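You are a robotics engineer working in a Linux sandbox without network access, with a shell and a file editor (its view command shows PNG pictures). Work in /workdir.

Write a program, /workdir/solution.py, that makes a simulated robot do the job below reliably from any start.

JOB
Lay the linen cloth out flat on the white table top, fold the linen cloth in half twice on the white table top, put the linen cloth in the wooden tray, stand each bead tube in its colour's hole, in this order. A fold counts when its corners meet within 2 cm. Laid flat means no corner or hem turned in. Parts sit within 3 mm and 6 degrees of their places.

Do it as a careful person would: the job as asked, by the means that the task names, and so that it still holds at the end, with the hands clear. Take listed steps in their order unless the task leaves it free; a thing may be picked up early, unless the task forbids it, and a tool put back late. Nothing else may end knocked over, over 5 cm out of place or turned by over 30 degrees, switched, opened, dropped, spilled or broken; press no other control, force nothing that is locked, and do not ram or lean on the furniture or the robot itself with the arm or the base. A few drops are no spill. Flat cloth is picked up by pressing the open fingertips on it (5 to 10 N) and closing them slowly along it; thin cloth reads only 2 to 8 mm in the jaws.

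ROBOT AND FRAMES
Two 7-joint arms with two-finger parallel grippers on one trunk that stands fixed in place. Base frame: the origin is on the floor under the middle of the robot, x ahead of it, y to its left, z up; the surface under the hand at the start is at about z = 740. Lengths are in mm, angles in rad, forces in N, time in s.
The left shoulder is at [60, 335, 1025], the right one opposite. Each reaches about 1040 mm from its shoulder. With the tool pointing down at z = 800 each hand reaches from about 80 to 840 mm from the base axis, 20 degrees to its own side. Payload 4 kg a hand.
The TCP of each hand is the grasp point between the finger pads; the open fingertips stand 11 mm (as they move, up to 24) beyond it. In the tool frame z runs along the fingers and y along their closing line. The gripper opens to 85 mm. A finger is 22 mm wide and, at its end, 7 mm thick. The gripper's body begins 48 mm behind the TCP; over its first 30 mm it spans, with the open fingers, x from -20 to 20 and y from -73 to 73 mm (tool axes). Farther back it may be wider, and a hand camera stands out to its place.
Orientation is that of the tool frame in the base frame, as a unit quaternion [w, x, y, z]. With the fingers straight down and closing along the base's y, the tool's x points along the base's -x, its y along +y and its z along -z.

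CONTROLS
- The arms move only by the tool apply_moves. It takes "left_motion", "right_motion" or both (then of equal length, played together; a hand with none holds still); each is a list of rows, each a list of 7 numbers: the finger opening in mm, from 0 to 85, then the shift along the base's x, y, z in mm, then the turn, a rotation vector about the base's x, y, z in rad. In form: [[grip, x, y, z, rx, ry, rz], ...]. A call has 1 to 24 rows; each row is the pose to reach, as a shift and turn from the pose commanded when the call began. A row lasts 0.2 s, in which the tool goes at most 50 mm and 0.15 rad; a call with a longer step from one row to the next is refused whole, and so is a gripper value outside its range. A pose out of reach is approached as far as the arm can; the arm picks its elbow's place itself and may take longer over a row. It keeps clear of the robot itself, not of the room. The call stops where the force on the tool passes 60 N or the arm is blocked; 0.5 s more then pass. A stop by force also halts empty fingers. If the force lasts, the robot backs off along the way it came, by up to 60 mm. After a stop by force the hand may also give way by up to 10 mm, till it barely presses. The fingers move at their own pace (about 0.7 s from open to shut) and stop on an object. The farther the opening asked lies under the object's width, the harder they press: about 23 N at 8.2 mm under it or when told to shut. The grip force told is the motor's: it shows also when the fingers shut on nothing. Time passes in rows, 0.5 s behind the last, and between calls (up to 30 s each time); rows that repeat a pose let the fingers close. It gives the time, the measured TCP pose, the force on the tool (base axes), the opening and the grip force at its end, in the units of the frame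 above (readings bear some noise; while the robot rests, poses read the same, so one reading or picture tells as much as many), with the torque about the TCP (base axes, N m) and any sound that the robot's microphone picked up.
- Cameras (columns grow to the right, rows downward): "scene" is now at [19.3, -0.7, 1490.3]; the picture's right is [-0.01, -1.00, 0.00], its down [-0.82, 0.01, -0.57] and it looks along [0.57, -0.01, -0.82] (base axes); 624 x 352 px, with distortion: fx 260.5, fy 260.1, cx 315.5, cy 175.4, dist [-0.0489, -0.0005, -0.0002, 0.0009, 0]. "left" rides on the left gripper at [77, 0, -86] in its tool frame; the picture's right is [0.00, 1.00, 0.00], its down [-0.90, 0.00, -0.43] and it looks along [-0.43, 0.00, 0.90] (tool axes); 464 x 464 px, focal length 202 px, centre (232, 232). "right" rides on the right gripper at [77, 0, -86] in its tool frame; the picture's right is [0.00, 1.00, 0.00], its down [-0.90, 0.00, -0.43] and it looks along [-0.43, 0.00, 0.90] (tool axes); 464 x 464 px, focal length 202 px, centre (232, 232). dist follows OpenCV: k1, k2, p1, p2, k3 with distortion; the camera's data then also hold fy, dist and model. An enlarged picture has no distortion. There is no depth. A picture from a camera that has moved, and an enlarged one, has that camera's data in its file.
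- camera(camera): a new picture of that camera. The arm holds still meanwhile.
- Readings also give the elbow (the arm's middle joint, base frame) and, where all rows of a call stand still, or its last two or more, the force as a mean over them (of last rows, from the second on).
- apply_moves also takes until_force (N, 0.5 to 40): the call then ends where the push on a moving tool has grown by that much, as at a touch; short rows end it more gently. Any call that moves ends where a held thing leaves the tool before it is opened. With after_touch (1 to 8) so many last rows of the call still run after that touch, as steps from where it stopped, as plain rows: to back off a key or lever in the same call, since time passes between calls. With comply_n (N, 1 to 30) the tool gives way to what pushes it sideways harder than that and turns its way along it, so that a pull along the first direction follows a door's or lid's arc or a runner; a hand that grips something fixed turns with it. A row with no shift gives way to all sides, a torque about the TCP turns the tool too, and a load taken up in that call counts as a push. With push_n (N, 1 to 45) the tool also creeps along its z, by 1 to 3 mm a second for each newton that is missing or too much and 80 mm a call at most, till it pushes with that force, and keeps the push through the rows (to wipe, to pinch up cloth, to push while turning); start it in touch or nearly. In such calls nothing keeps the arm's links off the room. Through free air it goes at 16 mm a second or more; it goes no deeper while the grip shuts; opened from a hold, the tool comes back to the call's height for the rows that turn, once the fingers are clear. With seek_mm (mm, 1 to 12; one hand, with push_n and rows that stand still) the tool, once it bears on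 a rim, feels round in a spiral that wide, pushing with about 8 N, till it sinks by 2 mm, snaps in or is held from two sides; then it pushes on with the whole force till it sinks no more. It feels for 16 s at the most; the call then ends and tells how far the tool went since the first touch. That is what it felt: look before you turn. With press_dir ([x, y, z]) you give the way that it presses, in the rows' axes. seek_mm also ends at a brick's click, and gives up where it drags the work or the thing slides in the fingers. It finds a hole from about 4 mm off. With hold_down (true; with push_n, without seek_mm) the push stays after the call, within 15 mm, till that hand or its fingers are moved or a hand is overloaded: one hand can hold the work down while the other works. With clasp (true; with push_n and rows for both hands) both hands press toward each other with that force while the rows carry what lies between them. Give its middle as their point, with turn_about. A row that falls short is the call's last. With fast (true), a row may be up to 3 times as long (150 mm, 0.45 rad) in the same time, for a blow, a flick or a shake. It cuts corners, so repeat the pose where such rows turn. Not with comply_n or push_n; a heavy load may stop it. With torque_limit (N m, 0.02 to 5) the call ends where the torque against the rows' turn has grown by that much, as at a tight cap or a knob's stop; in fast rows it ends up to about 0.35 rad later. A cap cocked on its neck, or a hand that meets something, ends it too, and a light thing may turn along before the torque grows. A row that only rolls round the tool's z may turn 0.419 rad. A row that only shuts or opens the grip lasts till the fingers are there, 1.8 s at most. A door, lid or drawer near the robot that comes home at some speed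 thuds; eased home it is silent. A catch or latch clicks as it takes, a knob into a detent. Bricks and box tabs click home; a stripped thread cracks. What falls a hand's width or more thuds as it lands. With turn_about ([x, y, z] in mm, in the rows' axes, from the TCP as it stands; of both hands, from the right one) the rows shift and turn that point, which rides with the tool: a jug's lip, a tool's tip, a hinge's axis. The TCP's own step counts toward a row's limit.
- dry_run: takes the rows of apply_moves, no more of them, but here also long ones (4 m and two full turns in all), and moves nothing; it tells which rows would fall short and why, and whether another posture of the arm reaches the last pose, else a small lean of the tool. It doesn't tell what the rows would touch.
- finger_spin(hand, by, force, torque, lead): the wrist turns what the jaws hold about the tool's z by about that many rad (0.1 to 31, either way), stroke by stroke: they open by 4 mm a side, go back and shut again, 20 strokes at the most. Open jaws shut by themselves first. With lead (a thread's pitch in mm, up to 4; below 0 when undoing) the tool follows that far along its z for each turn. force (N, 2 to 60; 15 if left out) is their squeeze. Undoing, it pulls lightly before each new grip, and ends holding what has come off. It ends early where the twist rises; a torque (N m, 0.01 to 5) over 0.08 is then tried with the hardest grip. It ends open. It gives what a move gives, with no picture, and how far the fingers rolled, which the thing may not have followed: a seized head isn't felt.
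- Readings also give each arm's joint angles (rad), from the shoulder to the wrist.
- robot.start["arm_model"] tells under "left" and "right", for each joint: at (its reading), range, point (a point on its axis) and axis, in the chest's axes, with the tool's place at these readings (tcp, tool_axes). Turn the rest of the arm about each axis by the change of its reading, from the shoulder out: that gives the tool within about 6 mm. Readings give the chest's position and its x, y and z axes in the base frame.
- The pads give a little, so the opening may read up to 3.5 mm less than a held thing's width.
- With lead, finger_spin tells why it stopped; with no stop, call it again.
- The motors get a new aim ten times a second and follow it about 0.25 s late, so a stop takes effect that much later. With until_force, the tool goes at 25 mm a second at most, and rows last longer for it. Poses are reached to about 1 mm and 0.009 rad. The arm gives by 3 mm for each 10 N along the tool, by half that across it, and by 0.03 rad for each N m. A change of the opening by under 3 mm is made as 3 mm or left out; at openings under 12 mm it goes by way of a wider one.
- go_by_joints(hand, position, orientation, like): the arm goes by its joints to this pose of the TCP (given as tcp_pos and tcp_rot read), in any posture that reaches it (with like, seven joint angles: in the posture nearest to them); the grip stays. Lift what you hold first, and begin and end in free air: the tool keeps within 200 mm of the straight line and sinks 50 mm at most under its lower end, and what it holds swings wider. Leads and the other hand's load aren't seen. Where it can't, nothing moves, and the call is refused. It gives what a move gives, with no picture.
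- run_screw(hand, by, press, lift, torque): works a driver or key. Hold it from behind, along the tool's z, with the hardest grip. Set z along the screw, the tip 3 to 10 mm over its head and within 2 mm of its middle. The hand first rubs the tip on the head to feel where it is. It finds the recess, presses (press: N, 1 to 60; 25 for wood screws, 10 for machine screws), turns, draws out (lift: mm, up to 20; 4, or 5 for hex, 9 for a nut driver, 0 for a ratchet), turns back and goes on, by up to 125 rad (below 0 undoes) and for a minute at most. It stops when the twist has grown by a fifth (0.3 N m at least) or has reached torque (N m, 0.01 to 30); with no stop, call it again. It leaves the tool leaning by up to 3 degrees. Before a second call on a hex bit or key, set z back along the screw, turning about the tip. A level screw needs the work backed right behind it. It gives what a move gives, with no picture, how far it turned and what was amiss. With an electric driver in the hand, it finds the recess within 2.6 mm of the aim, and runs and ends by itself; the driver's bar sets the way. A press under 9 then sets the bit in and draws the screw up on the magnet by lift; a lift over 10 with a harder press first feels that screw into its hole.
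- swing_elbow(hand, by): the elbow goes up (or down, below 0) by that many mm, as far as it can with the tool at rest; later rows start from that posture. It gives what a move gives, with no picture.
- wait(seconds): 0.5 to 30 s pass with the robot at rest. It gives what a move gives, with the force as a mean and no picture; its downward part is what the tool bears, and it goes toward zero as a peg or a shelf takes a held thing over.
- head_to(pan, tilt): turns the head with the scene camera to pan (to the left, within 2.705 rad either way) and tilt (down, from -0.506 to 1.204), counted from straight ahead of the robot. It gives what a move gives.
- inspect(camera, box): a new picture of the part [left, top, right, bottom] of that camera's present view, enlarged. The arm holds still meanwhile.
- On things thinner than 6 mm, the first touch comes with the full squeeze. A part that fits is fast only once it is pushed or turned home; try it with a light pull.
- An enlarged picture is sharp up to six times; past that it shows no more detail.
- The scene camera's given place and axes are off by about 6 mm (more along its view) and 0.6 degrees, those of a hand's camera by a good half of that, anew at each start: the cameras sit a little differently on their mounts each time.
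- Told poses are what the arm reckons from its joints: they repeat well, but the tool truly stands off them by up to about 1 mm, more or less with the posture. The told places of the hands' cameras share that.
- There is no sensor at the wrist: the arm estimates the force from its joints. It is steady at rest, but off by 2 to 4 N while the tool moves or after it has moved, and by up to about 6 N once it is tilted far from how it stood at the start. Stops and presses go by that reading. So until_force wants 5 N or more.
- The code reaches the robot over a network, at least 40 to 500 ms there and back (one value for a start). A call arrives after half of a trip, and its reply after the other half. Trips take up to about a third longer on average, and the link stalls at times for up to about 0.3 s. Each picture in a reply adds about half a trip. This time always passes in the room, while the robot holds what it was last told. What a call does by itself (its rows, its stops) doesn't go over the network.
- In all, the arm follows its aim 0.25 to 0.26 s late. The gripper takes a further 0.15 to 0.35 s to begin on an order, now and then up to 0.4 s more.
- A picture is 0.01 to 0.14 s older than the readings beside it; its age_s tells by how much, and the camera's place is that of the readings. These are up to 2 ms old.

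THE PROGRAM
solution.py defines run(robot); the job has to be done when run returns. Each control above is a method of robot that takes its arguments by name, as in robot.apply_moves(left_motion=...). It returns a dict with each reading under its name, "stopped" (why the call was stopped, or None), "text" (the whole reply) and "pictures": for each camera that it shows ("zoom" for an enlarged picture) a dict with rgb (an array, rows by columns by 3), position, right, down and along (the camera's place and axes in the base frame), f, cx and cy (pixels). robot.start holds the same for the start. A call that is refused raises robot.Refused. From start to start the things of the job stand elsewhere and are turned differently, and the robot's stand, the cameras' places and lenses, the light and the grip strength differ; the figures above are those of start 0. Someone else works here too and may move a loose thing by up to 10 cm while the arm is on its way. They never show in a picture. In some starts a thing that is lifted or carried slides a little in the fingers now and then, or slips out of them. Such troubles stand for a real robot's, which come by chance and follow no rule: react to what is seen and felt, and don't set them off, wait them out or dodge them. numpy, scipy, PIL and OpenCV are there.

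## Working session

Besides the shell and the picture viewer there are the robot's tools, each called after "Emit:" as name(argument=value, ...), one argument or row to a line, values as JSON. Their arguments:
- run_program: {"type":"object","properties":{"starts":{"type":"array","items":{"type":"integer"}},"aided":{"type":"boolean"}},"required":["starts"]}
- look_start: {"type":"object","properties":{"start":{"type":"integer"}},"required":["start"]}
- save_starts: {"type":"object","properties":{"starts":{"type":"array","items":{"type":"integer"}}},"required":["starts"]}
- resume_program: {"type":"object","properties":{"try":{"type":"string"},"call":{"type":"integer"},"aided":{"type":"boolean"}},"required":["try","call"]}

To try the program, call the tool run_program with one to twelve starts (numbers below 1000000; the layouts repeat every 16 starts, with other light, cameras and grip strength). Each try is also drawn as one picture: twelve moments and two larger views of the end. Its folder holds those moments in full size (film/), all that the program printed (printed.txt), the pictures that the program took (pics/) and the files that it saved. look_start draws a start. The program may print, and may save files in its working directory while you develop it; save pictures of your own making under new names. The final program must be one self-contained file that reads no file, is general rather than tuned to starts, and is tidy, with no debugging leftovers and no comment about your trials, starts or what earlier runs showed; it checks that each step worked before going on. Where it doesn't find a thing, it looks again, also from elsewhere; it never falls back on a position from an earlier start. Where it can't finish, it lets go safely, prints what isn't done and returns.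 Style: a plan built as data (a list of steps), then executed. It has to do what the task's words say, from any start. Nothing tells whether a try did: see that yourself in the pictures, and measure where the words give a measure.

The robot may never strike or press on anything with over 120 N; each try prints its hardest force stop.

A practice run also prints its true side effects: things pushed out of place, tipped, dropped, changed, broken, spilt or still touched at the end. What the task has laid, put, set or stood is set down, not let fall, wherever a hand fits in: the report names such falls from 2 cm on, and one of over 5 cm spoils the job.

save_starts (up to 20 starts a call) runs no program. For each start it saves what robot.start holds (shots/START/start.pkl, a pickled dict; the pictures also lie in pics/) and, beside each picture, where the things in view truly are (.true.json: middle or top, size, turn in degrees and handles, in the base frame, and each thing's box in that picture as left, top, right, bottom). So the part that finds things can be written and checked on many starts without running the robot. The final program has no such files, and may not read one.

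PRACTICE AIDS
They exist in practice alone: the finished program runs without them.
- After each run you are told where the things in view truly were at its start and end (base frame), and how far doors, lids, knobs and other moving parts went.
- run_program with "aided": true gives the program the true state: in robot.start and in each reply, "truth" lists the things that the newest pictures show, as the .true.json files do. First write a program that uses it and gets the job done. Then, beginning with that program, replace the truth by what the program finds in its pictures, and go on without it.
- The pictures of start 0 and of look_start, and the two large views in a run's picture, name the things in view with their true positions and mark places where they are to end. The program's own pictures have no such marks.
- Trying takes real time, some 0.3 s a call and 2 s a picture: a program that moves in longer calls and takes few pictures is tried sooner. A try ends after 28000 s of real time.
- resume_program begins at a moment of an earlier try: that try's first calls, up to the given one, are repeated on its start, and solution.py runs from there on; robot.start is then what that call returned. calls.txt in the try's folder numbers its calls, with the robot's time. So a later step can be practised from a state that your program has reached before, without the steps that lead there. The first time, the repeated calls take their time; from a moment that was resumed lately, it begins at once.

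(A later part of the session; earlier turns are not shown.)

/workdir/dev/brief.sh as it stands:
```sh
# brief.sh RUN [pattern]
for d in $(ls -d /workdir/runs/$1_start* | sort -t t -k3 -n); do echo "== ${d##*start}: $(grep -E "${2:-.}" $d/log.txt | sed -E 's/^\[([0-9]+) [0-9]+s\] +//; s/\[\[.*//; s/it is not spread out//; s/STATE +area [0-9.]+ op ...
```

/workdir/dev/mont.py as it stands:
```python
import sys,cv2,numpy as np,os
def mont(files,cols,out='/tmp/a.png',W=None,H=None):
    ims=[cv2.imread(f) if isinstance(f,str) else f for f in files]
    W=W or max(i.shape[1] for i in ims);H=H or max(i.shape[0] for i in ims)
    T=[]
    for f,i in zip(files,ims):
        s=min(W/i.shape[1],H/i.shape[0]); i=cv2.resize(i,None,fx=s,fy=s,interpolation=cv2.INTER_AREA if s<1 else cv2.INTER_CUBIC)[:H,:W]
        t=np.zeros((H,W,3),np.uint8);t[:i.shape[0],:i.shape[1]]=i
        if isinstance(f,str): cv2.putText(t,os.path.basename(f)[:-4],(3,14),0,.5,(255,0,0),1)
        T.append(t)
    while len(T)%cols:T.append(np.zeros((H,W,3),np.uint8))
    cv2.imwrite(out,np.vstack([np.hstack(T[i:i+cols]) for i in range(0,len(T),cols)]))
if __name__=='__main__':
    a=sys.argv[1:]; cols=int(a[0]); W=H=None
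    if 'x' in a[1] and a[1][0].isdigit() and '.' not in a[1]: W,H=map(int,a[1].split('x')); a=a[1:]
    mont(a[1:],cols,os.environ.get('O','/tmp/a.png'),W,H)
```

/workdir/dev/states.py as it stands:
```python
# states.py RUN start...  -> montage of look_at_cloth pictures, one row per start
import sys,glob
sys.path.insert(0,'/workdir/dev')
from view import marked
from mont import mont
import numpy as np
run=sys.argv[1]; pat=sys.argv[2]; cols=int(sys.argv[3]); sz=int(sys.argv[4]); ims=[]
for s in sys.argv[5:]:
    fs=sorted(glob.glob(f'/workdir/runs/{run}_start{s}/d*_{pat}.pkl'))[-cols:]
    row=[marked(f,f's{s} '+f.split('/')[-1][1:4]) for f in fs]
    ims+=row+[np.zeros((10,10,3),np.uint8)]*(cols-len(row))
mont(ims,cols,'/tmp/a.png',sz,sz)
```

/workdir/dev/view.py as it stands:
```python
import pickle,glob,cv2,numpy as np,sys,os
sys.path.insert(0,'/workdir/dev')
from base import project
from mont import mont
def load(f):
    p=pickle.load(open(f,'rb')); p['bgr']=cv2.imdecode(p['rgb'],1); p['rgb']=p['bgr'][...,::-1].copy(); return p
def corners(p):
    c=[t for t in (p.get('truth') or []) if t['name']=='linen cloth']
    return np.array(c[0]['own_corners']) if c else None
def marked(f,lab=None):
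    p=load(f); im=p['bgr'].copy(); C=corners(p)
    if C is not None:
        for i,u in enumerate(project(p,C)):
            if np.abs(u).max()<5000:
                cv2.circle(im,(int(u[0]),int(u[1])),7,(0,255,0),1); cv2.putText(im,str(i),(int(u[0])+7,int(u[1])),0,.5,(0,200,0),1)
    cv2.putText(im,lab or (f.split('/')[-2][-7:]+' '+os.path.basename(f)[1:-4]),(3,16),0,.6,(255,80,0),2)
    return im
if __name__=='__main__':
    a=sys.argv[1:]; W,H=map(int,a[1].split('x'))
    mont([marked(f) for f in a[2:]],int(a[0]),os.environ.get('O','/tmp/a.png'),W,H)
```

Emit:
run_program(
  starts=[0,2,3,4,5,6,7,8,9,10,11,12],
  aided=true,
)

```text
start 0: the program ran to its end; ended at 444 s after 161 calls; force stops 1, the hardest at 60 N; side effects: none; picture: runs/042_start0/film.png
truly, at the start (base frame, mm): linen cloth middle [776.0, 144.0, 757.0], its own corners [[784.0, 238.0, 745.0], [760.0, 166.0, 742.0], [674.0, 103.0, 766.0], [895.0, 91.0, 741.0]], 34% lying open; white table top top [704.0, -35.0, 740.0], turned -135.0 degrees; wooden tray top [579.0, -111.0, 745.0], turned 63.0 degrees; wooden tray middle [556.0, -100.0, 754.0], turned 63.0 degrees; bead tube middle [415.0, 43.0, 768.0], turned 97.0 degrees; bead tube middle [368.0, -21.0, 768.0], turned 110.0 degrees; bead tube middle [479.0, -244.0, 768.0], turned -166.0 degrees; bead tube middle [319.0, -70.0, 768.0], turned -160.0 degrees
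truly, at the end (base frame, mm): linen cloth middle [720.0, 214.0, 744.0], its own corners [[539.0, 199.0, 755.0], [721.0, 43.0, 756.0], [914.0, 229.0, 743.0], [710.0, 399.0, 746.0]], 92% lying open; white table top top [704.0, -35.0, 740.0], turned -135.0 degrees; wooden tray top [579.0, -111.0, 745.0], turned 63.0 degrees; wooden tray middle [556.0, -100.0, 754.0], turned 63.0 degrees; bead tube middle [415.0, 43.0, 768.0], turned 97.0 degrees; bead tube middle [368.0, -21.0, 768.0], turned 110.0 degrees; bead tube middle [479.0, -244.0, 768.0], turned -166.0 degrees; bead tube middle [319.0, -70.0, 768.0], turned -160.0 degrees; cone holder middle [906.0, 392.0, 774.0], turned -135.0 degrees; tension disc middle [951.0, 347.0, 762.0], turned -135.0 degrees

start 2: the program ran to its end; ended at 436 s after 161 calls; force stops 1, the hardest at 60 N; side effects: none; picture: runs/042_start2/film.png
truly, at the start (base frame, mm): linen cloth middle [778.0, 224.0, 760.0], its own corners [[786.0, 315.0, 766.0], [762.0, 252.0, 742.0], [696.0, 223.0, 741.0], [881.0, 178.0, 741.0]], 27% lying open; white table top top [704.0, 36.0, 740.0], turned -135.0 degrees; wooden tray top [524.0, 110.0, 745.0], turned -128.0 degrees; wooden tray middle [544.0, 94.0, 754.0], turned -128.0 degrees; bead tube middle [562.0, -163.0, 768.0], turned 13.0 degrees; bead tube middle [432.0, -120.0, 768.0], turned -120.0 degrees; bead tube middle [692.0, -201.0, 768.0], turned -168.0 degrees; bead tube middle [744.0, -130.0, 768.0], turned 69.0 degrees
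truly, at the end (base frame, mm): linen cloth middle [679.0, 287.0, 744.0], its own corners [[864.0, 253.0, 747.0], [701.0, 462.0, 751.0], [518.0, 321.0, 752.0], [641.0, 124.0, 742.0]], 80% lying open; white table top top [704.0, 36.0, 740.0], turned -135.0 degrees; wooden tray top [523.0, 98.0, 745.0], turned -136.0 degrees; wooden tray middle [540.0, 80.0, 754.0], turned -136.0 degrees; bead tube middle [562.0, -163.0, 768.0], turned 13.0 degrees; bead tube middle [432.0, -120.0, 768.0], turned -120.0 degrees; bead tube middle [692.0, -201.0, 768.0], turned -168.0 degrees; bead tube middle [744.0, -130.0, 768.0], turned 69.0 degrees; door middle [298.0, -864.0, 999.0], turned to 0.0 degrees (shut 0.0, open 100.0); cone holder middle [906.0, 463.0, 774.0], turned -135.0 degrees
truly, parts that move: door turns from 0 (shut) to 100 (open) degrees: 0 at the start, 0 to 0 on the way, 0 at the end

start 3: the program ran to its end; ended at 432 s after 161 calls; force stops 0; side effects: none; picture: runs/042_start3/film.png
truly, at the start (base frame, mm): linen cloth middle [661.0, 131.0, 759.0], its own corners [[594.0, 188.0, 759.0], [635.0, 125.0, 741.0], [608.0, 78.0, 741.0], [745.0, 173.0, 741.0]], 23% lying open; white table top top [723.0, -27.0, 740.0], turned -90.0 degrees; wooden tray top [730.0, -102.0, 745.0], turned 121.0 degrees; wooden tray middle [708.0, -115.0, 754.0], turned 121.0 degrees; bead tube middle [702.0, -290.0, 768.0], turned 14.0 degrees; bead tube middle [521.0, -319.0, 768.0], turned 145.0 degrees; bead tube middle [752.0, -297.0, 768.0], turned 27.0 degrees; bead tube middle [510.0, -212.0, 768.0], turned 26.0 degrees; cone holder middle [563.0, 418.0, 774.0], turned -90.0 degrees; tension disc middle [627.0, 418.0, 762.0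], turned -90.0 degrees; tension weight middle [679.0, 418.0, 759.0], turned -90.0 degrees; violet cord cone middle [743.0, 418.0, 813.0], turned -90.0 degrees; spooler parts board middle [655.0, 458.0, 757.0], turned -90.0 degrees; tension disc middle [561.0, 498.0, 762.0], turned -90.0 degrees; guide arm middle [654.0, 498.0, 765.0], turned -90.0 degrees
truly, at the end (base frame, mm): linen cloth middle [691.0, 146.0, 755.0], its own corners [[828.0, 198.0, 745.0], [608.0, 152.0, 776.0], [577.0, 117.0, 741.0], [625.0, 105.0, 774.0]], 26% lying open; white table top top [723.0, -27.0, 740.0], turned -90.0 degrees; wooden tray top [730.0, -102.0, 745.0], turned 121.0 degrees; wooden tray middle [708.0, -115.0, 754.0], turned 121.0 degrees; bead tube middle [702.0, -290.0, 768.0], turned 14.0 degrees; bead tube middle [521.0, -319.0, 768.0], turned 145.0 degrees; bead tube middle [752.0, -297.0, 768.0], turned 27.0 degrees; bead tube middle [510.0, -212.0, 768.0], turned 26.0 degrees; violet cord cone middle [743.0, 418.0, 813.0], turned -90.0 degrees; tension disc middle [627.0, 418.0, 762.0], turned -90.0 degrees; tension weight middle [679.0, 418.0, 759.0], turned -90.0 degrees; cone holder middle [563.0, 418.0, 774.0], turned -90.0 degrees; spooler parts board middle [655.0, 458.0, 757.0], turned -90.0 degrees; guide mast middle [745.0, 498.0, 835.0], turned -90.0 degrees; guide arm middle [654.0, 498.0, 765.0], turned -90.0 degrees; tension disc middle [561.0, 498.0, 762.0], turned -90.0 degrees

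start 4: the program ran to its end; ended at 427 s after 177 calls; force stops 0; side effects: none; picture: runs/042_start4/film.png
truly, at the start (base frame, mm): linen cloth middle [567.0, 162.0, 760.0], its own corners [[488.0, 203.0, 762.0], [552.0, 154.0, 741.0], [514.0, 107.0, 741.0], [656.0, 209.0, 741.0]], 23% lying open; white table top top [672.0, 23.0, 740.0], turned -90.0 degrees; wooden tray top [670.0, -54.0, 745.0], turned 165.0 degrees; wooden tray middle [663.0, -78.0, 754.0], turned 165.0 degrees; bead tube middle [460.0, -34.0, 768.0], turned -60.0 degrees; bead tube middle [493.0, -203.0, 768.0], turned -27.0 degrees; bead tube middle [737.0, -282.0, 768.0], turned -27.0 degrees; bead tube middle [562.0, -262.0, 768.0], turned 70.0 degrees; cone holder middle [513.0, 468.0, 774.0], turned -90.0 degrees; tension disc middle [577.0, 468.0, 762.0], turned -90.0 degrees; tension weight middle [629.0, 468.0, 759.0], turned -90.0 degrees; violet cord cone middle [693.0, 468.0, 813.0], turned -90.0 degrees; spooler parts board middle [605.0, 508.0, 757.0], turned -90.0 degrees; tension disc middle [511.0, 548.0, 762.0], turned -90.0 degrees; guide arm middle [604.0, 548.0, 765.0], turned -90.0 degrees; guide mast middle [695.0, 548.0, 835.0], turned -90.0 degrees
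truly, at the end (base frame, mm): linen cloth middle [494.0, 225.0, 745.0], its own corners [[358.0, 325.0, 750.0], [596.0, 364.0, 741.0], [614.0, 105.0, 759.0], [376.0, 89.0, 741.0]], 81% lying open; white table top top [672.0, 23.0, 740.0], turned -90.0 degrees; wooden tray top [670.0, -54.0, 745.0], turned 165.0 degrees; wooden tray middle [663.0, -78.0, 754.0], turned 165.0 degrees; bead tube middle [460.0, -34.0, 768.0], turned -60.0 degrees; bead tube middle [493.0, -203.0, 768.0], turned -27.0 degrees; bead tube middle [737.0, -282.0, 768.0], turned -27.0 degrees; bead tube middle [562.0, -262.0, 768.0], turned 70.0 degrees; cone holder middle [513.0, 468.0, 774.0], turned -90.0 degrees; tension disc middle [577.0, 468.0, 762.0], turned -90.0 degrees; tension weight middle [629.0, 468.0, 759.0], turned -90.0 degrees; tension disc middle [511.0, 548.0, 762.0], turned -90.0 degrees; violet cord cone middle [693.0, 468.0, 813.0], turned -90.0 degrees; spooler parts board middle [605.0, 508.0, 757.0], turned -90.0 degrees; guide arm middle [604.0, 548.0, 765.0], turned -90.0 degrees

start 5: the program ran to its end; ended at 426 s after 167 calls; force stops 0; side effects: none; picture: runs/042_start5/film.png
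truly, at the start (base frame, mm): linen cloth middle [796.0, 151.0, 758.0], its own corners [[816.0, 271.0, 760.0], [774.0, 167.0, 742.0], [711.0, 125.0, 741.0], [886.0, 130.0, 741.0]], 26% lying open; white table top top [704.0, -35.0, 740.0], turned -135.0 degrees; wooden tray top [706.0, -141.0, 745.0], turned 50.0 degrees; wooden tray middle [687.0, -125.0, 754.0], turned 50.0 degrees; bead tube middle [440.0, 8.0, 768.0], turned 75.0 degrees; bead tube middle [355.0, -72.0, 768.0], turned 60.0 degrees; bead tube middle [391.0, 32.0, 768.0], turned 27.0 degrees; bead tube middle [482.0, -46.0, 768.0], turned -118.0 degrees
truly, at the end (base frame, mm): linen cloth middle [686.0, 260.0, 740.0], its own corners [[713.0, 76.0, 741.0], [848.0, 296.0, 760.0], [697.0, 401.0, 702.0], [510.0, 221.0, 727.0]], 84% lying open; white table top top [704.0, -35.0, 740.0], turned -135.0 degrees; wooden tray top [706.0, -141.0, 745.0], turned 50.0 degrees; wooden tray middle [687.0, -125.0, 754.0], turned 50.0 degrees; bead tube middle [440.0, 8.0, 768.0], turned 75.0 degrees; bead tube middle [355.0, -72.0, 768.0], turned 60.0 degrees; bead tube middle [391.0, 32.0, 768.0], turned 27.0 degrees; bead tube middle [482.0, -46.0, 768.0], turned -118.0 degrees; cone holder middle [906.0, 392.0, 774.0], turned -135.0 degrees

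start 6: the program ran to its end; ended at 436 s after 168 calls; force stops 0; side effects: none; picture: runs/042_start6/film.png
truly, at the start (base frame, mm): linen cloth middle [598.0, 176.0, 760.0], its own corners [[524.0, 236.0, 767.0], [574.0, 170.0, 743.0], [555.0, 97.0, 741.0], [676.0, 229.0, 741.0]], 23% lying open; white table top top [722.0, 23.0, 740.0], turned -90.0 degrees; wooden tray top [685.0, -103.0, 745.0], turned -87.0 degrees; wooden tray middle [710.0, -102.0, 754.0], turned -87.0 degrees; bead tube middle [778.0, -258.0, 768.0], turned -147.0 degrees; bead tube middle [500.0, -199.0, 768.0], turned 26.0 degrees; bead tube middle [712.0, -270.0, 768.0], turned -119.0 degrees; bead tube middle [520.0, -245.0, 768.0], turned 97.0 degrees; cone holder middle [563.0, 468.0, 774.0], turned -90.0 degrees; tension disc middle [627.0, 468.0, 762.0], turned -90.0 degrees
truly, at the end (base frame, mm): linen cloth middle [532.0, 235.0, 744.0], its own corners [[625.0, 380.0, 759.0], [411.0, 337.0, 741.0], [414.0, 88.0, 745.0], [680.0, 129.0, 741.0]], 83% lying open; white table top top [722.0, 23.0, 740.0], turned -90.0 degrees; wooden tray top [685.0, -103.0, 745.0], turned -87.0 degrees; wooden tray middle [710.0, -102.0, 754.0], turned -87.0 degrees; bead tube middle [778.0, -258.0, 768.0], turned -147.0 degrees; bead tube middle [500.0, -199.0, 768.0], turned 26.0 degrees; bead tube middle [712.0, -270.0, 768.0], turned -119.0 degrees; bead tube middle [520.0, -245.0, 768.0], turned 97.0 degrees; cone holder middle [563.0, 468.0, 774.0], turned -90.0 degrees; tension disc middle [627.0, 468.0, 762.0], turned -90.0 degrees; tension disc middle [561.0, 548.0, 762.0], turned -90.0 degrees; tension weight middle [679.0, 468.0, 759.0], turned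 -90.0 degrees; violet cord cone middle [743.0, 468.0, 813.0], turned -90.0 degrees; spooler parts board middle [655.0, 508.0, 757.0], turned -90.0 degrees

start 7: the program ran to its end; ended at 464 s after 164 calls; force stops 0; side effects: none; picture: runs/042_start7/film.png
truly, at the start (base frame, mm): linen cloth middle [562.0, 198.0, 757.0], its own corners [[555.0, 320.0, 741.0], [534.0, 204.0, 743.0], [505.0, 167.0, 741.0], [665.0, 238.0, 741.0]], 31% lying open; white table top top [672.0, 23.0, 740.0], turned -90.0 degrees; wooden tray top [522.0, -59.0, 745.0], turned -122.0 degrees; wooden tray middle [543.0, -72.0, 754.0], turned -122.0 degrees; bead tube middle [769.0, -193.0, 768.0], turned 133.0 degrees; bead tube middle [413.0, -243.0, 768.0], turned -49.0 degrees; bead tube middle [583.0, -264.0, 768.0], turned 102.0 degrees; bead tube middle [692.0, -252.0, 768.0], turned 149.0 degrees; cone holder middle [513.0, 468.0, 774.0], turned -90.0 degrees; tension disc middle [577.0, 468.0, 762.0], turned -90.0 degrees; violet cord cone middle [693.0, 468.0, 813.0], turned -90.0 degrees; tension weight middle [629.0, 468.0, 759.0], turned -90.0 degrees
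truly, at the end (base frame, mm): linen cloth middle [650.0, 195.0, 753.0], its own corners [[748.0, 276.0, 754.0], [598.0, 199.0, 745.0], [476.0, 187.0, 747.0], [629.0, 219.0, 741.0]], 32% lying open; white table top top [672.0, 23.0, 740.0], turned -90.0 degrees; wooden tray top [522.0, -59.0, 745.0], turned -122.0 degrees; wooden tray middle [543.0, -72.0, 754.0], turned -122.0 degrees; bead tube middle [769.0, -193.0, 768.0], turned 133.0 degrees; bead tube middle [413.0, -243.0, 768.0], turned -49.0 degrees; bead tube middle [583.0, -264.0, 768.0], turned 102.0 degrees; bead tube middle [692.0, -252.0, 768.0], turned 149.0 degrees; violet cord cone middle [693.0, 468.0, 813.0], turned -90.0 degrees; tension disc middle [577.0, 468.0, 762.0], turned -90.0 degrees; cone holder middle [513.0, 468.0, 774.0], turned -90.0 degrees; tension weight middle [629.0, 468.0, 759.0], turned -90.0 degrees; spooler parts board middle [605.0, 508.0, 757.0], turned -90.0 degrees; guide mast middle [695.0, 548.0, 835.0], turned -90.0 degrees; guide arm middle [604.0, 548.0, 765.0], turned -90.0 degrees; tension disc middle [511.0, 548.0, 762.0], turned -90.0 degrees

start 8: the program ran to its end; ended at 427 s after 150 calls; force stops 0; side effects: none; picture: runs/042_start8/film.png
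truly, at the start (base frame, mm): linen cloth middle [585.0, 263.0, 759.0], its own corners [[524.0, 332.0, 750.0], [550.0, 265.0, 742.0], [529.0, 218.0, 743.0], [678.0, 305.0, 741.0]], 27% lying open; white table top top [722.0, 73.0, 740.0], turned -90.0 degrees; wooden tray top [590.0, -43.0, 745.0], turned -23.0 degrees; wooden tray middle [600.0, -20.0, 754.0], turned -23.0 degrees; bead tube middle [572.0, -241.0, 768.0], turned 160.0 degrees; bead tube middle [497.0, -204.0, 768.0], turned -141.0 degrees; bead tube middle [716.0, -207.0, 768.0], turned -158.0 degrees; bead tube middle [428.0, -192.0, 768.0], turned 74.0 degrees; cone holder middle [563.0, 518.0, 774.0], turned -90.0 degrees; tension disc middle [627.0, 518.0, 762.0], turned -90.0 degrees
truly, at the end (base frame, mm): linen cloth middle [545.0, 278.0, 743.0], its own corners [[683.0, 149.0, 748.0], [673.0, 404.0, 749.0], [419.0, 406.0, 741.0], [423.0, 149.0, 741.0]], 90% lying open; white table top top [722.0, 73.0, 740.0], turned -90.0 degrees; wooden tray top [590.0, -43.0, 745.0], turned -23.0 degrees; wooden tray middle [600.0, -20.0, 754.0], turned -23.0 degrees; bead tube middle [572.0, -241.0, 768.0], turned 160.0 degrees; bead tube middle [497.0, -204.0, 768.0], turned -141.0 degrees; bead tube middle [716.0, -207.0, 768.0], turned -158.0 degrees; bead tube middle [428.0, -192.0, 768.0], turned 74.0 degrees; cone holder middle [563.0, 518.0, 774.0], turned -90.0 degrees; tension disc middle [627.0, 518.0, 762.0], turned -90.0 degrees; tension weight middle [679.0, 518.0, 759.0], turned -90.0 degrees; tension disc middle [561.0, 598.0, 762.0], turned -90.0 degrees; violet cord cone middle [743.0, 518.0, 813.0], turned -90.0 degrees; spooler parts board middle [655.0, 558.0, 757.0],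 turned -90.0 degrees

start 9: the program ran to its end; ended at 462 s after 153 calls; force stops 0; side effects: none; picture: runs/042_start9/film.png
truly, at the start (base frame, mm): linen cloth middle [646.0, 210.0, 759.0], its own corners [[570.0, 267.0, 770.0], [619.0, 205.0, 743.0], [597.0, 145.0, 741.0], [725.0, 242.0, 741.0]], 24% lying open; white table top top [772.0, 23.0, 740.0], turned -90.0 degrees; wooden tray top [619.0, -59.0, 745.0], turned -88.0 degrees; wooden tray middle [644.0, -59.0, 754.0], turned -88.0 degrees; bead tube middle [613.0, -240.0, 768.0], turned -176.0 degrees; bead tube middle [538.0, -281.0, 768.0], turned 158.0 degrees; bead tube middle [722.0, -238.0, 768.0], turned 44.0 degrees; bead tube middle [526.0, -231.0, 768.0], turned -52.0 degrees; cone holder middle [613.0, 468.0, 774.0], turned -90.0 degrees; tension disc middle [677.0, 468.0, 762.0], turned -90.0 degrees
truly, at the end (base frame, mm): linen cloth middle [662.0, 213.0, 743.0], its own corners [[789.0, 75.0, 745.0], [784.0, 324.0, 761.0], [543.0, 357.0, 743.0], [527.0, 95.0, 750.0]], 89% lying open; white table top top [772.0, 23.0, 740.0], turned -90.0 degrees; wooden tray top [622.0, -66.0, 745.0], turned -91.0 degrees; wooden tray middle [647.0, -67.0, 754.0], turned -91.0 degrees; bead tube middle [613.0, -240.0, 768.0], turned -176.0 degrees; bead tube middle [538.0, -281.0, 768.0], turned 158.0 degrees; bead tube middle [722.0, -238.0, 768.0], turned 44.0 degrees; bead tube middle [526.0, -231.0, 768.0], turned -52.0 degrees; cone holder middle [613.0, 468.0, 774.0], turned -90.0 degrees; tension disc middle [677.0, 468.0, 762.0], turned -90.0 degrees; violet cord cone middle [793.0, 468.0, 813.0], turned -90.0 degrees; tension weight middle [729.0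, 468.0, 759.0], turned -90.0 degrees; tension disc middle [611.0, 548.0, 762.0], turned -90.0 degrees; spooler parts board middle [705.0, 508.0, 757.0], turned -90.0 degrees; guide mast middle [795.0, 548.0, 835.0], turned -90.0 degrees; guide arm middle [704.0, 548.0, 765.0], turned -90.0 degrees

start 10: the program ran to its end; ended at 462 s after 184 calls; force stops 0; side effects: none; picture: runs/042_start10/film.png
truly, at the start (base frame, mm): linen cloth middle [605.0, 203.0, 757.0], its own corners [[540.0, 278.0, 748.0], [564.0, 204.0, 742.0], [576.0, 159.0, 750.0], [706.0, 233.0, 741.0]], 29% lying open; white table top top [672.0, 23.0, 740.0], turned -90.0 degrees; wooden tray top [716.0, -61.0, 745.0], turned 75.0 degrees; wooden tray middle [692.0, -55.0, 754.0], turned 75.0 degrees; bead tube middle [459.0, -109.0, 768.0], turned -103.0 degrees; bead tube middle [460.0, -243.0, 768.0], turned 63.0 degrees; bead tube middle [595.0, -246.0, 768.0], turned -107.0 degrees; bead tube middle [418.0, -44.0, 768.0], turned 67.0 degrees; cone holder middle [513.0, 468.0, 774.0], turned -90.0 degrees; tension disc middle [577.0, 468.0, 762.0], turned -90.0 degrees; violet cord cone middle [693.0, 468.0, 813.0], turned -90.0 degrees; tension weight middle [629.0, 468.0, 759.0], turned -90.0 degrees; spooler parts board middle [605.0, 508.0, 757.0], turned -90.0 degrees
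truly, at the end (base frame, mm): linen cloth middle [566.0, 215.0, 743.0], its own corners [[427.0, 341.0, 743.0], [439.0, 103.0, 741.0], [700.0, 96.0, 745.0], [686.0, 346.0, 743.0]], 89% lying open; white table top top [672.0, 23.0, 740.0], turned -90.0 degrees; wooden tray top [716.0, -61.0, 745.0], turned 75.0 degrees; wooden tray middle [692.0, -55.0, 754.0], turned 75.0 degrees; bead tube middle [459.0, -109.0, 768.0], turned -103.0 degrees; bead tube middle [460.0, -243.0, 768.0], turned 63.0 degrees; bead tube middle [595.0, -246.0, 768.0], turned -107.0 degrees; bead tube middle [418.0, -44.0, 768.0], turned 67.0 degrees; cone holder middle [513.0, 468.0, 774.0], turned -90.0 degrees; tension disc middle [577.0, 468.0, 762.0], turned -90.0 degrees; violet cord cone middle [693.0, 468.0, 813.0], turned -90.0 degrees; tension weight middle [629.0, 468.0, 759.0], turned -90.0 degrees; tension disc middle [511.0, 548.0, 762.0], turned -90.0 degrees; spooler parts board middle [605.0, 508.0, 757.0], turned -90.0 degrees; guide mast middle [695.0, 548.0, 835.0], turned -90.0 degrees; guide arm middle [604.0, 548.0, 765.0], turned -90.0 degrees

start 11: the program ran to its end; ended at 442 s after 159 calls; force stops 0; side effects: none; picture: runs/042_start11/film.png
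truly, at the start (base frame, mm): linen cloth middle [579.0, 160.0, 759.0], its own corners [[495.0, 197.0, 754.0], [546.0, 131.0, 740.0], [540.0, 94.0, 741.0], [649.0, 191.0, 742.0]], 24% lying open; white table top top [673.0, -27.0, 740.0], turned -90.0 degrees; wooden tray top [741.0, -134.0, 745.0], turned 104.0 degrees; wooden tray middle [716.0, -140.0, 754.0], turned 104.0 degrees; bead tube middle [426.0, -204.0, 768.0], turned 117.0 degrees; bead tube middle [444.0, -262.0, 768.0], turned -89.0 degrees; bead tube middle [662.0, -316.0, 768.0], turned 33.0 degrees; bead tube middle [529.0, -280.0, 768.0], turned 64.0 degrees
truly, at the end (base frame, mm): linen cloth middle [627.0, 135.0, 745.0], its own corners [[591.0, 219.0, 744.0], [592.0, 220.0, 741.0], [520.0, 25.0, 741.0], [618.0, 23.0, 741.0]], 53% lying open; white table top top [673.0, -27.0, 740.0], turned -90.0 degrees; wooden tray top [741.0, -134.0, 745.0], turned 104.0 degrees; wooden tray middle [716.0, -140.0, 754.0], turned 104.0 degrees; bead tube middle [426.0, -204.0, 768.0], turned 117.0 degrees; bead tube middle [444.0, -262.0, 768.0], turned -89.0 degrees; bead tube middle [662.0, -316.0, 768.0], turned 33.0 degrees; bead tube middle [529.0, -280.0, 768.0], turned 64.0 degrees; cone holder middle [513.0, 418.0, 774.0], turned -90.0 degrees; tension disc middle [577.0, 418.0, 762.0], turned -90.0 degrees; violet cord cone middle [693.0, 418.0, 813.0], turned -90.0 degrees; tension weight middle [629.0, 418.0, 759.0], turned -90.0 degrees; spooler parts board middle [605.0, 458.0, 757.0], turned -90.0 degrees; guide mast middle [695.0, 498.0, 835.0], turned -90.0 degrees; tension disc middle [511.0, 498.0, 762.0], turned -90.0 degrees; guide arm middle [604.0, 498.0, 765.0], turned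 -90.0 degrees

start 12: the program ran to its end; ended at 445 s after 173 calls; force stops 0; side effects: none; picture: runs/042_start12/film.png
truly, at the start (base frame, mm): linen cloth middle [606.0, 96.0, 757.0], its own corners [[546.0, 201.0, 741.0], [580.0, 91.0, 741.0], [572.0, 19.0, 741.0], [670.0, 156.0, 741.0]], 28% lying open; white table top top [673.0, -77.0, 740.0], turned -90.0 degrees; wooden tray top [502.0, -189.0, 745.0], turned -87.0 degrees; wooden tray middle [527.0, -188.0, 754.0], turned -87.0 degrees; bead tube middle [482.0, -351.0, 768.0], turned -8.0 degrees; bead tube middle [419.0, -380.0, 768.0], turned 35.0 degrees; bead tube middle [584.0, -345.0, 768.0], turned -92.0 degrees; bead tube middle [655.0, -383.0, 768.0], turned -34.0 degrees; cone holder middle [513.0, 368.0, 774.0], turned -90.0 degrees; tension disc middle [577.0, 368.0, 762.0], turned -90.0 degrees; violet cord cone middle [693.0, 368.0, 813.0], turned -90.0 degrees; tension weight middle [629.0, 368.0, 759.0], turned -90.0 degrees
truly, at the end (base frame, mm): linen cloth middle [490.0, 72.0, 743.0], its own corners [[366.0, 217.0, 746.0], [359.0, -31.0, 742.0], [598.0, -51.0, 763.0], [628.0, 189.0, 741.0]], 87% lying open; white table top top [673.0, -77.0, 740.0], turned -90.0 degrees; wooden tray top [502.0, -189.0, 745.0], turned -87.0 degrees; wooden tray middle [527.0, -188.0, 754.0], turned -87.0 degrees; bead tube middle [482.0, -351.0, 768.0], turned -8.0 degrees; bead tube middle [419.0, -380.0, 768.0], turned 35.0 degrees; bead tube middle [584.0, -345.0, 768.0], turned -92.0 degrees; bead tube middle [655.0, -383.0, 768.0], turned -34.0 degrees; cone holder middle [513.0, 368.0, 774.0], turned -90.0 degrees; tension disc middle [577.0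, 368.0, 762.0], turned -90.0 degrees; tension weight middle [629.0, 368.0, 759.0], turned -90.0 degrees; violet cord cone middle [693.0, 368.0, 813.0], turned -90.0 degrees; tension disc middle [511.0, 448.0, 762.0], turned -90.0 degrees
```

```bash
cd /workdir; sh dev/brief.sh 042 'STATE|ACT|TROUBLE|DONE|Error' 52 | sed -E 's/ l[01]\.[0-9]+//g; s/ lean[0-9.]*//g'; python3 dev/states.py 042 look_at_cloth 9 200 0 2 3 4 5 6
```

```text
== 0: -> 0.34  |away l c0@7 a107 r c3@1 a90|TROUBLE what was held has left the fingers|-> 0.29  |toward l c3@1 a96 r c0@11 a106 l|-> 0.66  |away l c2@2 a87 r c1@12 a122 lea|-> 0.83  |toward l c3@0 a98 r c0@2 a89 L264|-> 0.84  |away l c1@4 a95 r c0@3 a80|TROUBLE the left hand fell short of its aim|-> 0.84  |away l c2@1 a86 r c1@4 a99|-> 0.84  |toward l c3@1 a89 r c0@4 a88 L266|-> 0.91  |toward l c2@1 a82 r c3@3 a84 lea|TROUBLE a move was stopped: stopped in row 4 (right |-> 0.92  |
== 2: -> 0.27  |away l c3@72 a94 r c2@25 a122 le|-> 0.62  |toward l c0@11 a86 r c1@1 a91 L1|-> 0.72  |away l c3@2 a93 r c2@2 a98|-> 0.89  |toward l c0@1 a75 r c1@2 a92 lea|-> 0.87  |away l c3@2 a96 r c2@2 a102|TROUBLE a move was stopped: stopped in row 4 (right |-> 0.87  |toward l c0@0 a88 r c1@11 a73 L2|-> 0.81  |away l c0@2 a66 r c3@2 a95 L245|-> 0.77  |toward l c1@2 a92 r c2@26 a90 L2|-> 0.8  |
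== 3: -> 0.23  |kite l c2@2 a81 L0|-> 0.36  |away l c1@2 a93 r c2@0 a88 L243|-> 0.77  |toward l c0@2 a88 r c3@4 a94 L273|-> 0.82  |away l c1@0 a69 r c2@7 a78 L262|-> 0.76  |toward l c0@0 a95 r c3@2 a78 L269|-> 0.85  |toward l c0@1 a80 r c3@2 a61 L264|-> 0.63  |toward l c0@2 a82 r c3@13 a87 L265|-> 0.77  |away l c0@0 a79 r c1@3 a73 L255|TROUBLE what was held has left the fingers|-> 0.26  |
== 4: -> 0.23  |kite l c2@3 a83 L0|-> 0.28  |away l c2@10 a82 r c3@26 a112 le|-> 0.5  |toward l c0@1 a90 r c3@26 a106 L|-> 0.89  |toward l c0@2 a93 r c3@2 a92 L258|TROUBLE what was held has left the fingers|-> 0.82  |away l c1@10 a135 r c2@12 a83 L260|-> 0.84  |toward l c0@1 a88 r c3@4 a111 L258|-> 0.81  |away l c1@19 a83 r c2@12 a97 L255|-> 0.83  |toward l c0@1 a93 r c3@3 a75 L261|-> 0.84  |toward l c0@2 a89 r c3@1 a96 L266|TROUBLE what was held has left the fingers|-> 0.81  |
== 5: -> 0.26  |toward l c0@58 a93 r c2@1 a86 le|-> 0.37  |away l c3@2 a91 r c2@5 a95 L195|-> 0.73  |toward l c3@2 a87 r c0@2 a86 lea|-> 0.8  |toward l c3@3 a98 r c0@4 a96 L24|-> 0.79  |away l c1@22 a136 r c0@1 a80 lea|-> 0.74  |toward l c2@15 a143 r c3@1 a87 l|-> 0.83  |toward l c3@11 a120 r c0@1 a81 L|TROUBLE what was held has left the fingers|-> 0.79  |toward l c2@16 a93 r c3@5 a88 L2|-> 0.84  |
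== 6: -> 0.23  |toward l c3@36 a89 r c0@10 a47 L|-> 0.4  |away l c2@2 a88 r c1@0 a88 L244|-> 0.84  |toward l c3@2 a98 r c0@0 a89 L271|TROUBLE what was held has left the fingers|-> 0.84  |toward l c3@2 a75 r c0@6 a90 L266|-> 0.9  |toward l c2@0 a83 r c3@2 a84 L26|-> 0.85  |away l c1@1 a76 r c0@6 a80 L262|-> 0.93  |away l c0@4 a86 r c3@1 a84 L265|-> 0.84  |toward l c1@17 a87 r c2@1 a93 L243|-> 0.83  |
== 7: -> 0.31  |away l c0@1 a88 r c2@65 a98 L214|-> 0.36  |toward l c0@1 a83 r c1@2 a92 L23|-> 0.86  |away l c3@3 a86 r c2@1 a94 L259|-> 0.81  |toward l c0@2 a89 r c1@3 a92 L263|-> 0.84  |away l c3@1 a80 r c2@4 a55 L272|-> 0.87  |toward l c0@2 a88 r c1@0 a79 L272|-> 0.91  |away l c3@0 a79 r c2@1 a87 L269|-> 0.86  |toward l c0@0 a91 r c1@0 a88 L272|TROUBLE what was held has left the fingers|-> 0.32  |
== 8: -> 0.27  |away l c3@64 a98 r c2@1 a88 L170|TROUBLE the left hand fell short of its aim|-> 0.42  |away l c2@0 a86 r c1@46 a82 L264|-> 0.7  |toward l c3@2 a92 r c0@2 a85 L270|-> 0.82  |away l c2@3 a85 r c1@10 a109 L26|-> 0.94 FLAT |toward l c3@2 a89 r c0@0 a98 L266|-> 0.87  |away l c2@1 a85 r c1@6 a83 L263|-> 0.9  |toward l c2@0 a95 r c3@2 a91 L25|-> 0.9  |
== 9: -> 0.24  |away l c3@33 a75 r c2@2 a79 L169|-> 0.42  |toward l c3@1 a89 r c1@72 a92 L2|-> 0.53  |away l c2@1 a91 r c1@0 a92 L270|-> 0.8  |toward l c2@1 a84 r c3@1 a89 lea|-> 0.81  |away l c1@0 a88 r c0@0 a91 L271|-> 0.9  |toward l c2@3 a88 r c3@0 a102 L266|-> 0.83  |away l c1@0 a83 r c0@1 a79 L270|-> 0.89  |
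== 10: -> 0.29  |toward l c0@36 a93 r c2@52 a91 L|-> 0.42  |away l c3@2 a92 r c2@45 a72 L260|-> 0.75  |toward l c0@2 a89 r c1@1 a92 L262|-> 0.9  |toward l c0@0 a89 r c1@1 a56 L262|TROUBLE what was held has left the fingers|-> 0.88  |toward l c0@5 a45 r c1@8 a85 L249|-> 0.92  |toward l c0@1 a95 r c1@0 a90 L265|-> 0.88  |away l c2@2 a103 r c1@1 a86 L255|-> 0.79  |toward l c3@3 a94 r c0@14 a86 L250|-> 0.8  |away l c3@1 a75 r c2@1 a84 L258|-> 0.89  |
== 11: -> 0.24  |kite l c2@1 a84 L0|-> 0.41  |toward l c0@3 a88 r c3@1 a88 L228|-> 0.75  |away l c1@13 a113 r c2@1 a91 L251|-> 0.92  |away l c2@5 a86 r c3@1 a95 L268|TROUBLE what was held has left the fingers|-> 0.41  |away l c3@6 a63 r c1@77 a116 L27|-> 0.44  |kite l c2@0 a81 L0|-> 0.43  |shake left [173.1 167.7]|-> 0.23  |away l c0@96 a80 r c3@69 a137 L1|-> 0.53  |
== 12: -> 0.28  |toward l c0@2 a88 r c2@3 a90 L181|-> 0.36  |away l c3@53 a90 r c2@37 a137 L229|-> 0.71  |toward l c0@2 a87 r c1@2 a94 L269|TROUBLE what was held has left the fingers|-> 0.65  |away l c3@56 a115 r c2@48 a57 L247|-> 0.73  |toward l c0@0 a84 r c1@1 a86 L272|TROUBLE what was held has left the fingers|-> 0.68  |away l c3@53 a129 r c2@46 a87 L272|-> 0.58  |toward l c0@2 a85 r c1@2 a92 L269|-> 0.89  |away l c3@6 a92 r c2@9 a77 L259|TROUBLE what was held has left the fingers|-> 0.86  |toward l c0@1 a77 r c1@2 a87 L268|-> 0.87  |
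```

View /tmp/a.png

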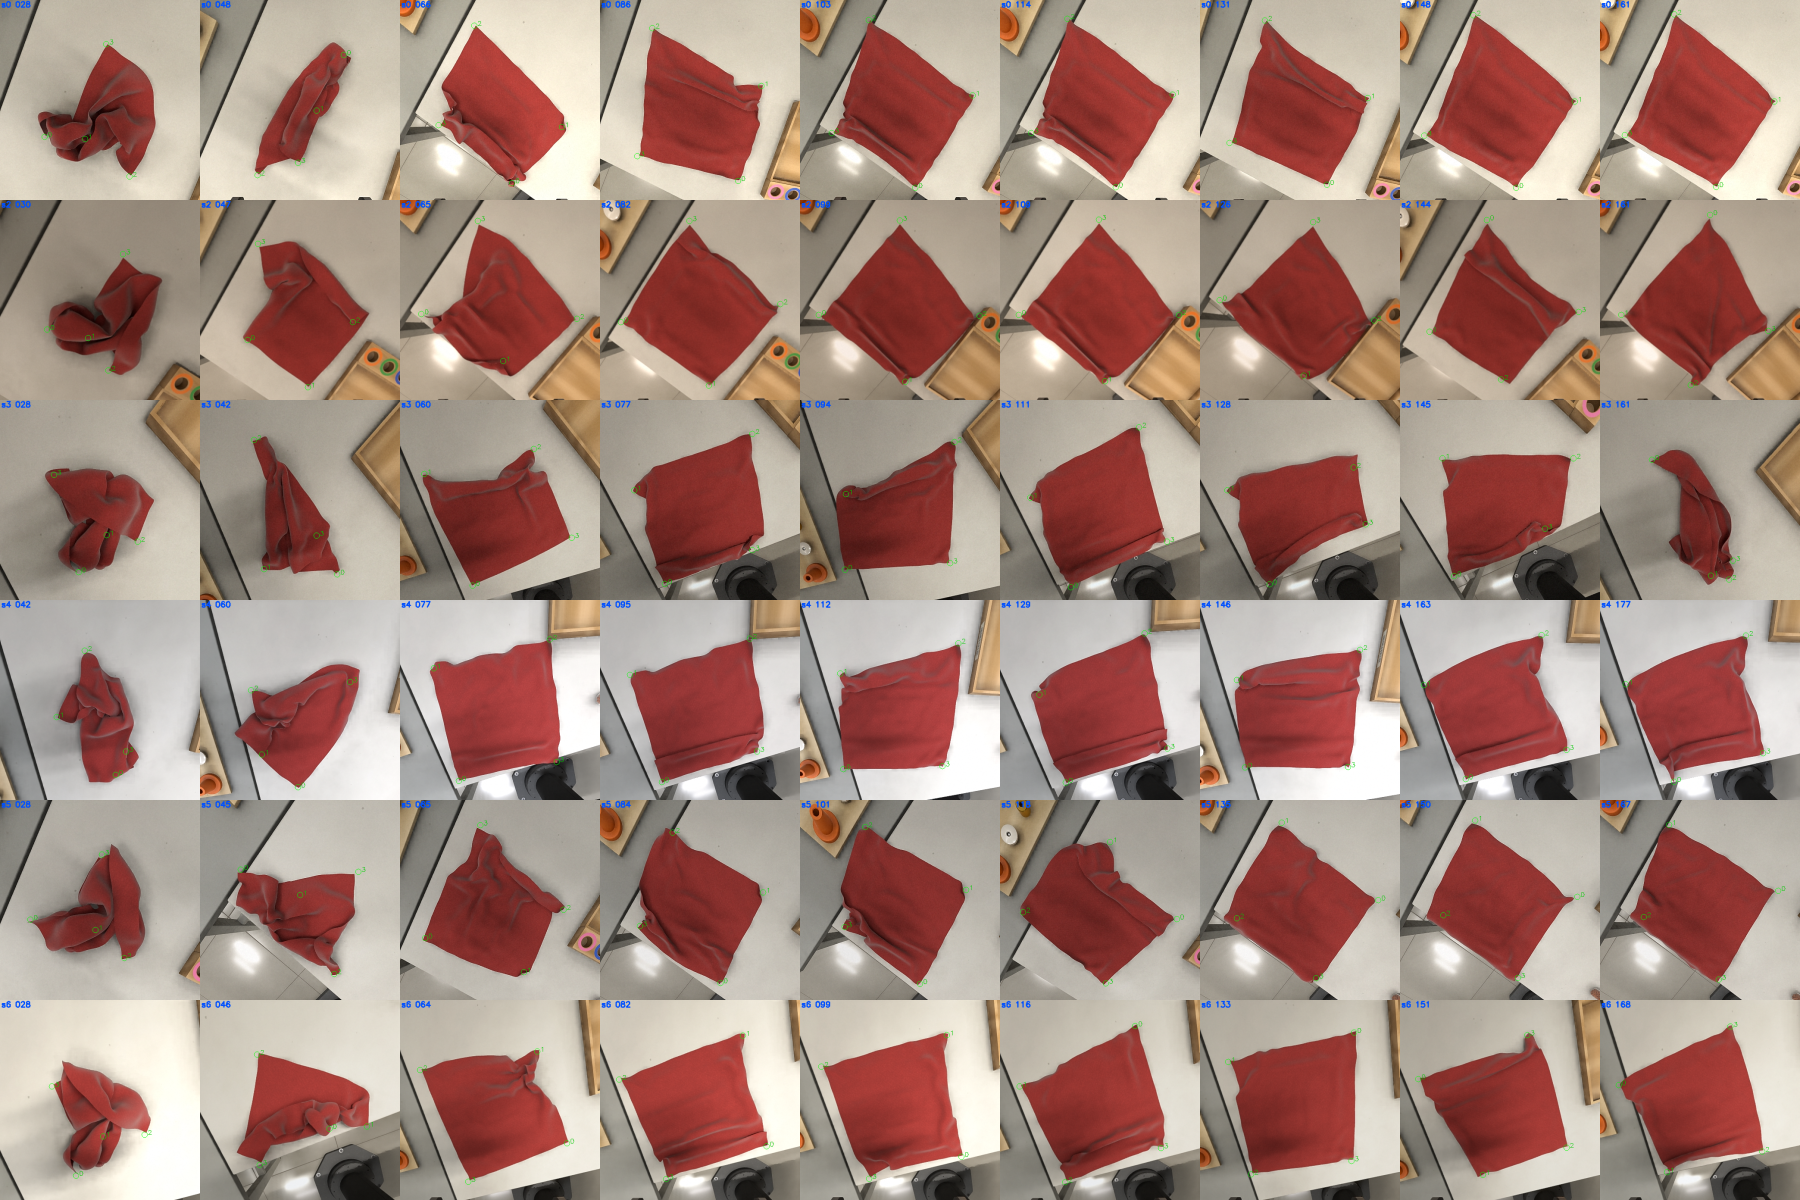

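```bash
cd /workdir; for s in 0 2 9; do echo == $s; grep -B3 -E "STOPPED.*force|fell short" runs/042_start$s/log.txt | cut -c1-240; done; grep -h -E "pinched" runs/042_start*/log.txt | grep -oE "[0-9]+\.[0-9]" | sort -n | uniq -c | tr '\n' ' '; grep -B1 "left the tool" runs/042_start*/log.txt | cut -c9-150; python3 dev/states.py 042 look_at_cloth 9 200 7 8 9 10 11 12
```

```text
== 0
[103 279s] STATE area 0.84 open 0.84 it is not spread out [[293, 17, 15], [255, 264, 18], [-6, 243, 5], [39, 5, 1]]
[104 279s]   ACT away l c1@4 a95 l0.52 lean0.1 r c0@3 a80 l0.71 lean0.2 L257
[108 293s] SHORT ['left hand out of reach, approached as far as the arm can: row 2 (row 2: the arm would meet the other arm; short by 13.0 mm and 0.0 rad)', 'right hand out of reach, approached as far as the arm can: row 2 (row 2: the arm w
[108 293s] TROUBLE the left hand fell short of its aim
--
[140 390s] span 208 [2.0, 2.0]
[148 414s] STATE area 0.91 open 0.91 it is not spread out [[297, 35, 15], [279, 274, 16], [11, 278, 1], [36, 16, 9]]
[149 414s]   ACT toward l c2@1 a82 l0.92 lean0.4 r c3@3 a84 l0.96 lean0.9 L264
[154 425s] STOPPED stopped in row 4 (right hand): the force on the tool passed its limit at 60 N (the readings are from after the stop); the commanded pose is now the measured one
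== 2
[91 238s] span 209 [2.0, 2.0]
[99 261s] STATE area 0.87 open 0.87 it is not spread out [[36, 1, 7], [297, 9, 1], [314, 244, 7], [61, 254, 1]]
[100 261s]   ACT away l c3@2 a96 l0.78 lean0.2 r c2@2 a102 l0.46 lean0.3 L253
[104 270s] STOPPED stopped in row 4 (right hand): the force on the tool passed its limit at 60 N (the readings are from after the stop); the commanded pose is now the measured one
== 9
      3 0.0       2 0.4       2 1.5      12 1.6       4 1.7      32 1.9      44 2.0      10 2.1       9 2.3      24 2.4       5 2.5       6 2.8       7 2.9       1 3.2       1 3.6       2 4.0       1 4.3       1 4.4       1 6.0       1 6.5       1 7.5       1 7.7       1 8.1       1 9.6 _start10/log.txt-[84 203s]   ACT toward l c0@0 a89 l1.00 lean0.0 r c1@1 a56 l0.02 lean0.0 L262
_start10/log.txt:[90 221s] STOPPED stopped in row 2 (right hand): the held thing left the tool; the commanded pose is now the measured one

_start11/log.txt-[85 233s] span 209 [0.8, 1.9]
_start11/log.txt:[86 236s] STOPPED stopped in row 9 (left hand): the held thing left the tool; the commanded pose is now the measured one

_start12/log.txt-[64 157s]   ACT toward l c0@2 a87 l1.00 lean0.0 r c1@2 a94 l0.87 lean0.0 L269
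_start12/log.txt:[70 175s] STOPPED stopped in row 2 (right hand): the held thing left the tool; the commanded pose is now the measured one

_start12/log.txt-[95 239s]   ACT toward l c0@0 a84 l0.96 lean0.0 r c1@1 a86 l0.99 lean0.0 L272
_start12/log.txt:[101 256s] STOPPED stopped in row 2 (right hand): the held thing left the tool; the commanded pose is now the measured one

_start12/log.txt-[143 366s]   ACT away l c3@6 a92 l0.73 lean0.0 r c2@9 a77 l0.34 lean0.0 L259
_start12/log.txt:[149 383s] STOPPED stopped in row 2 (left hand): the held thing left the tool; the commanded pose is now the measured one

_start3/log.txt-[146 386s]   ACT away l c0@0 a79 l0.77 lean0.0 r c1@3 a73 l0.46 lean0.2 L255
_start3/log.txt:[152 405s] STOPPED stopped in row 2 (right hand): the held thing left the tool; the commanded pose is now the measured one

_start4/log.txt-[86 212s] span 208 [2.0, 2.0]
_start4/log.txt:[90 224s] STOPPED stopped in row 2 (right hand): the held thing left the tool; the commanded pose is now the measured one

_start4/log.txt-[164 396s]   ACT toward l c0@2 a89 l0.84 lean0.0 r c3@1 a96 l0.65 lean0.0 L266
_start4/log.txt:[170 412s] STOPPED stopped in row 2 (right hand): the held thing left the tool; the commanded pose is now the measured one

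_start5/log.txt-[137 350s]   ACT toward l c3@11 a120 l0.01 lean0.0 r c0@1 a81 l0.85 lean0.3 L239
_start5/log.txt:[143 369s] STOPPED stopped in row 2 (left hand): the held thing left the tool; the commanded pose is now the measured one

_start6/log.txt-[73 187s] span 208 [2.1, 2.1]
_start6/log.txt:[77 200s] STOPPED stopped in row 2 (left hand): the held thing left the tool; the commanded pose is now the measured one

_start7/log.txt-[149 414s]   ACT toward l c0@0 a91 l0.96 lean0.0 r c1@0 a88 l1.00 lean0.0 L272
_start7/log.txt:[155 435s] STOPPED stopped in row 2 (right hand): the held thing left the tool; the commanded pose is now the measured one
```

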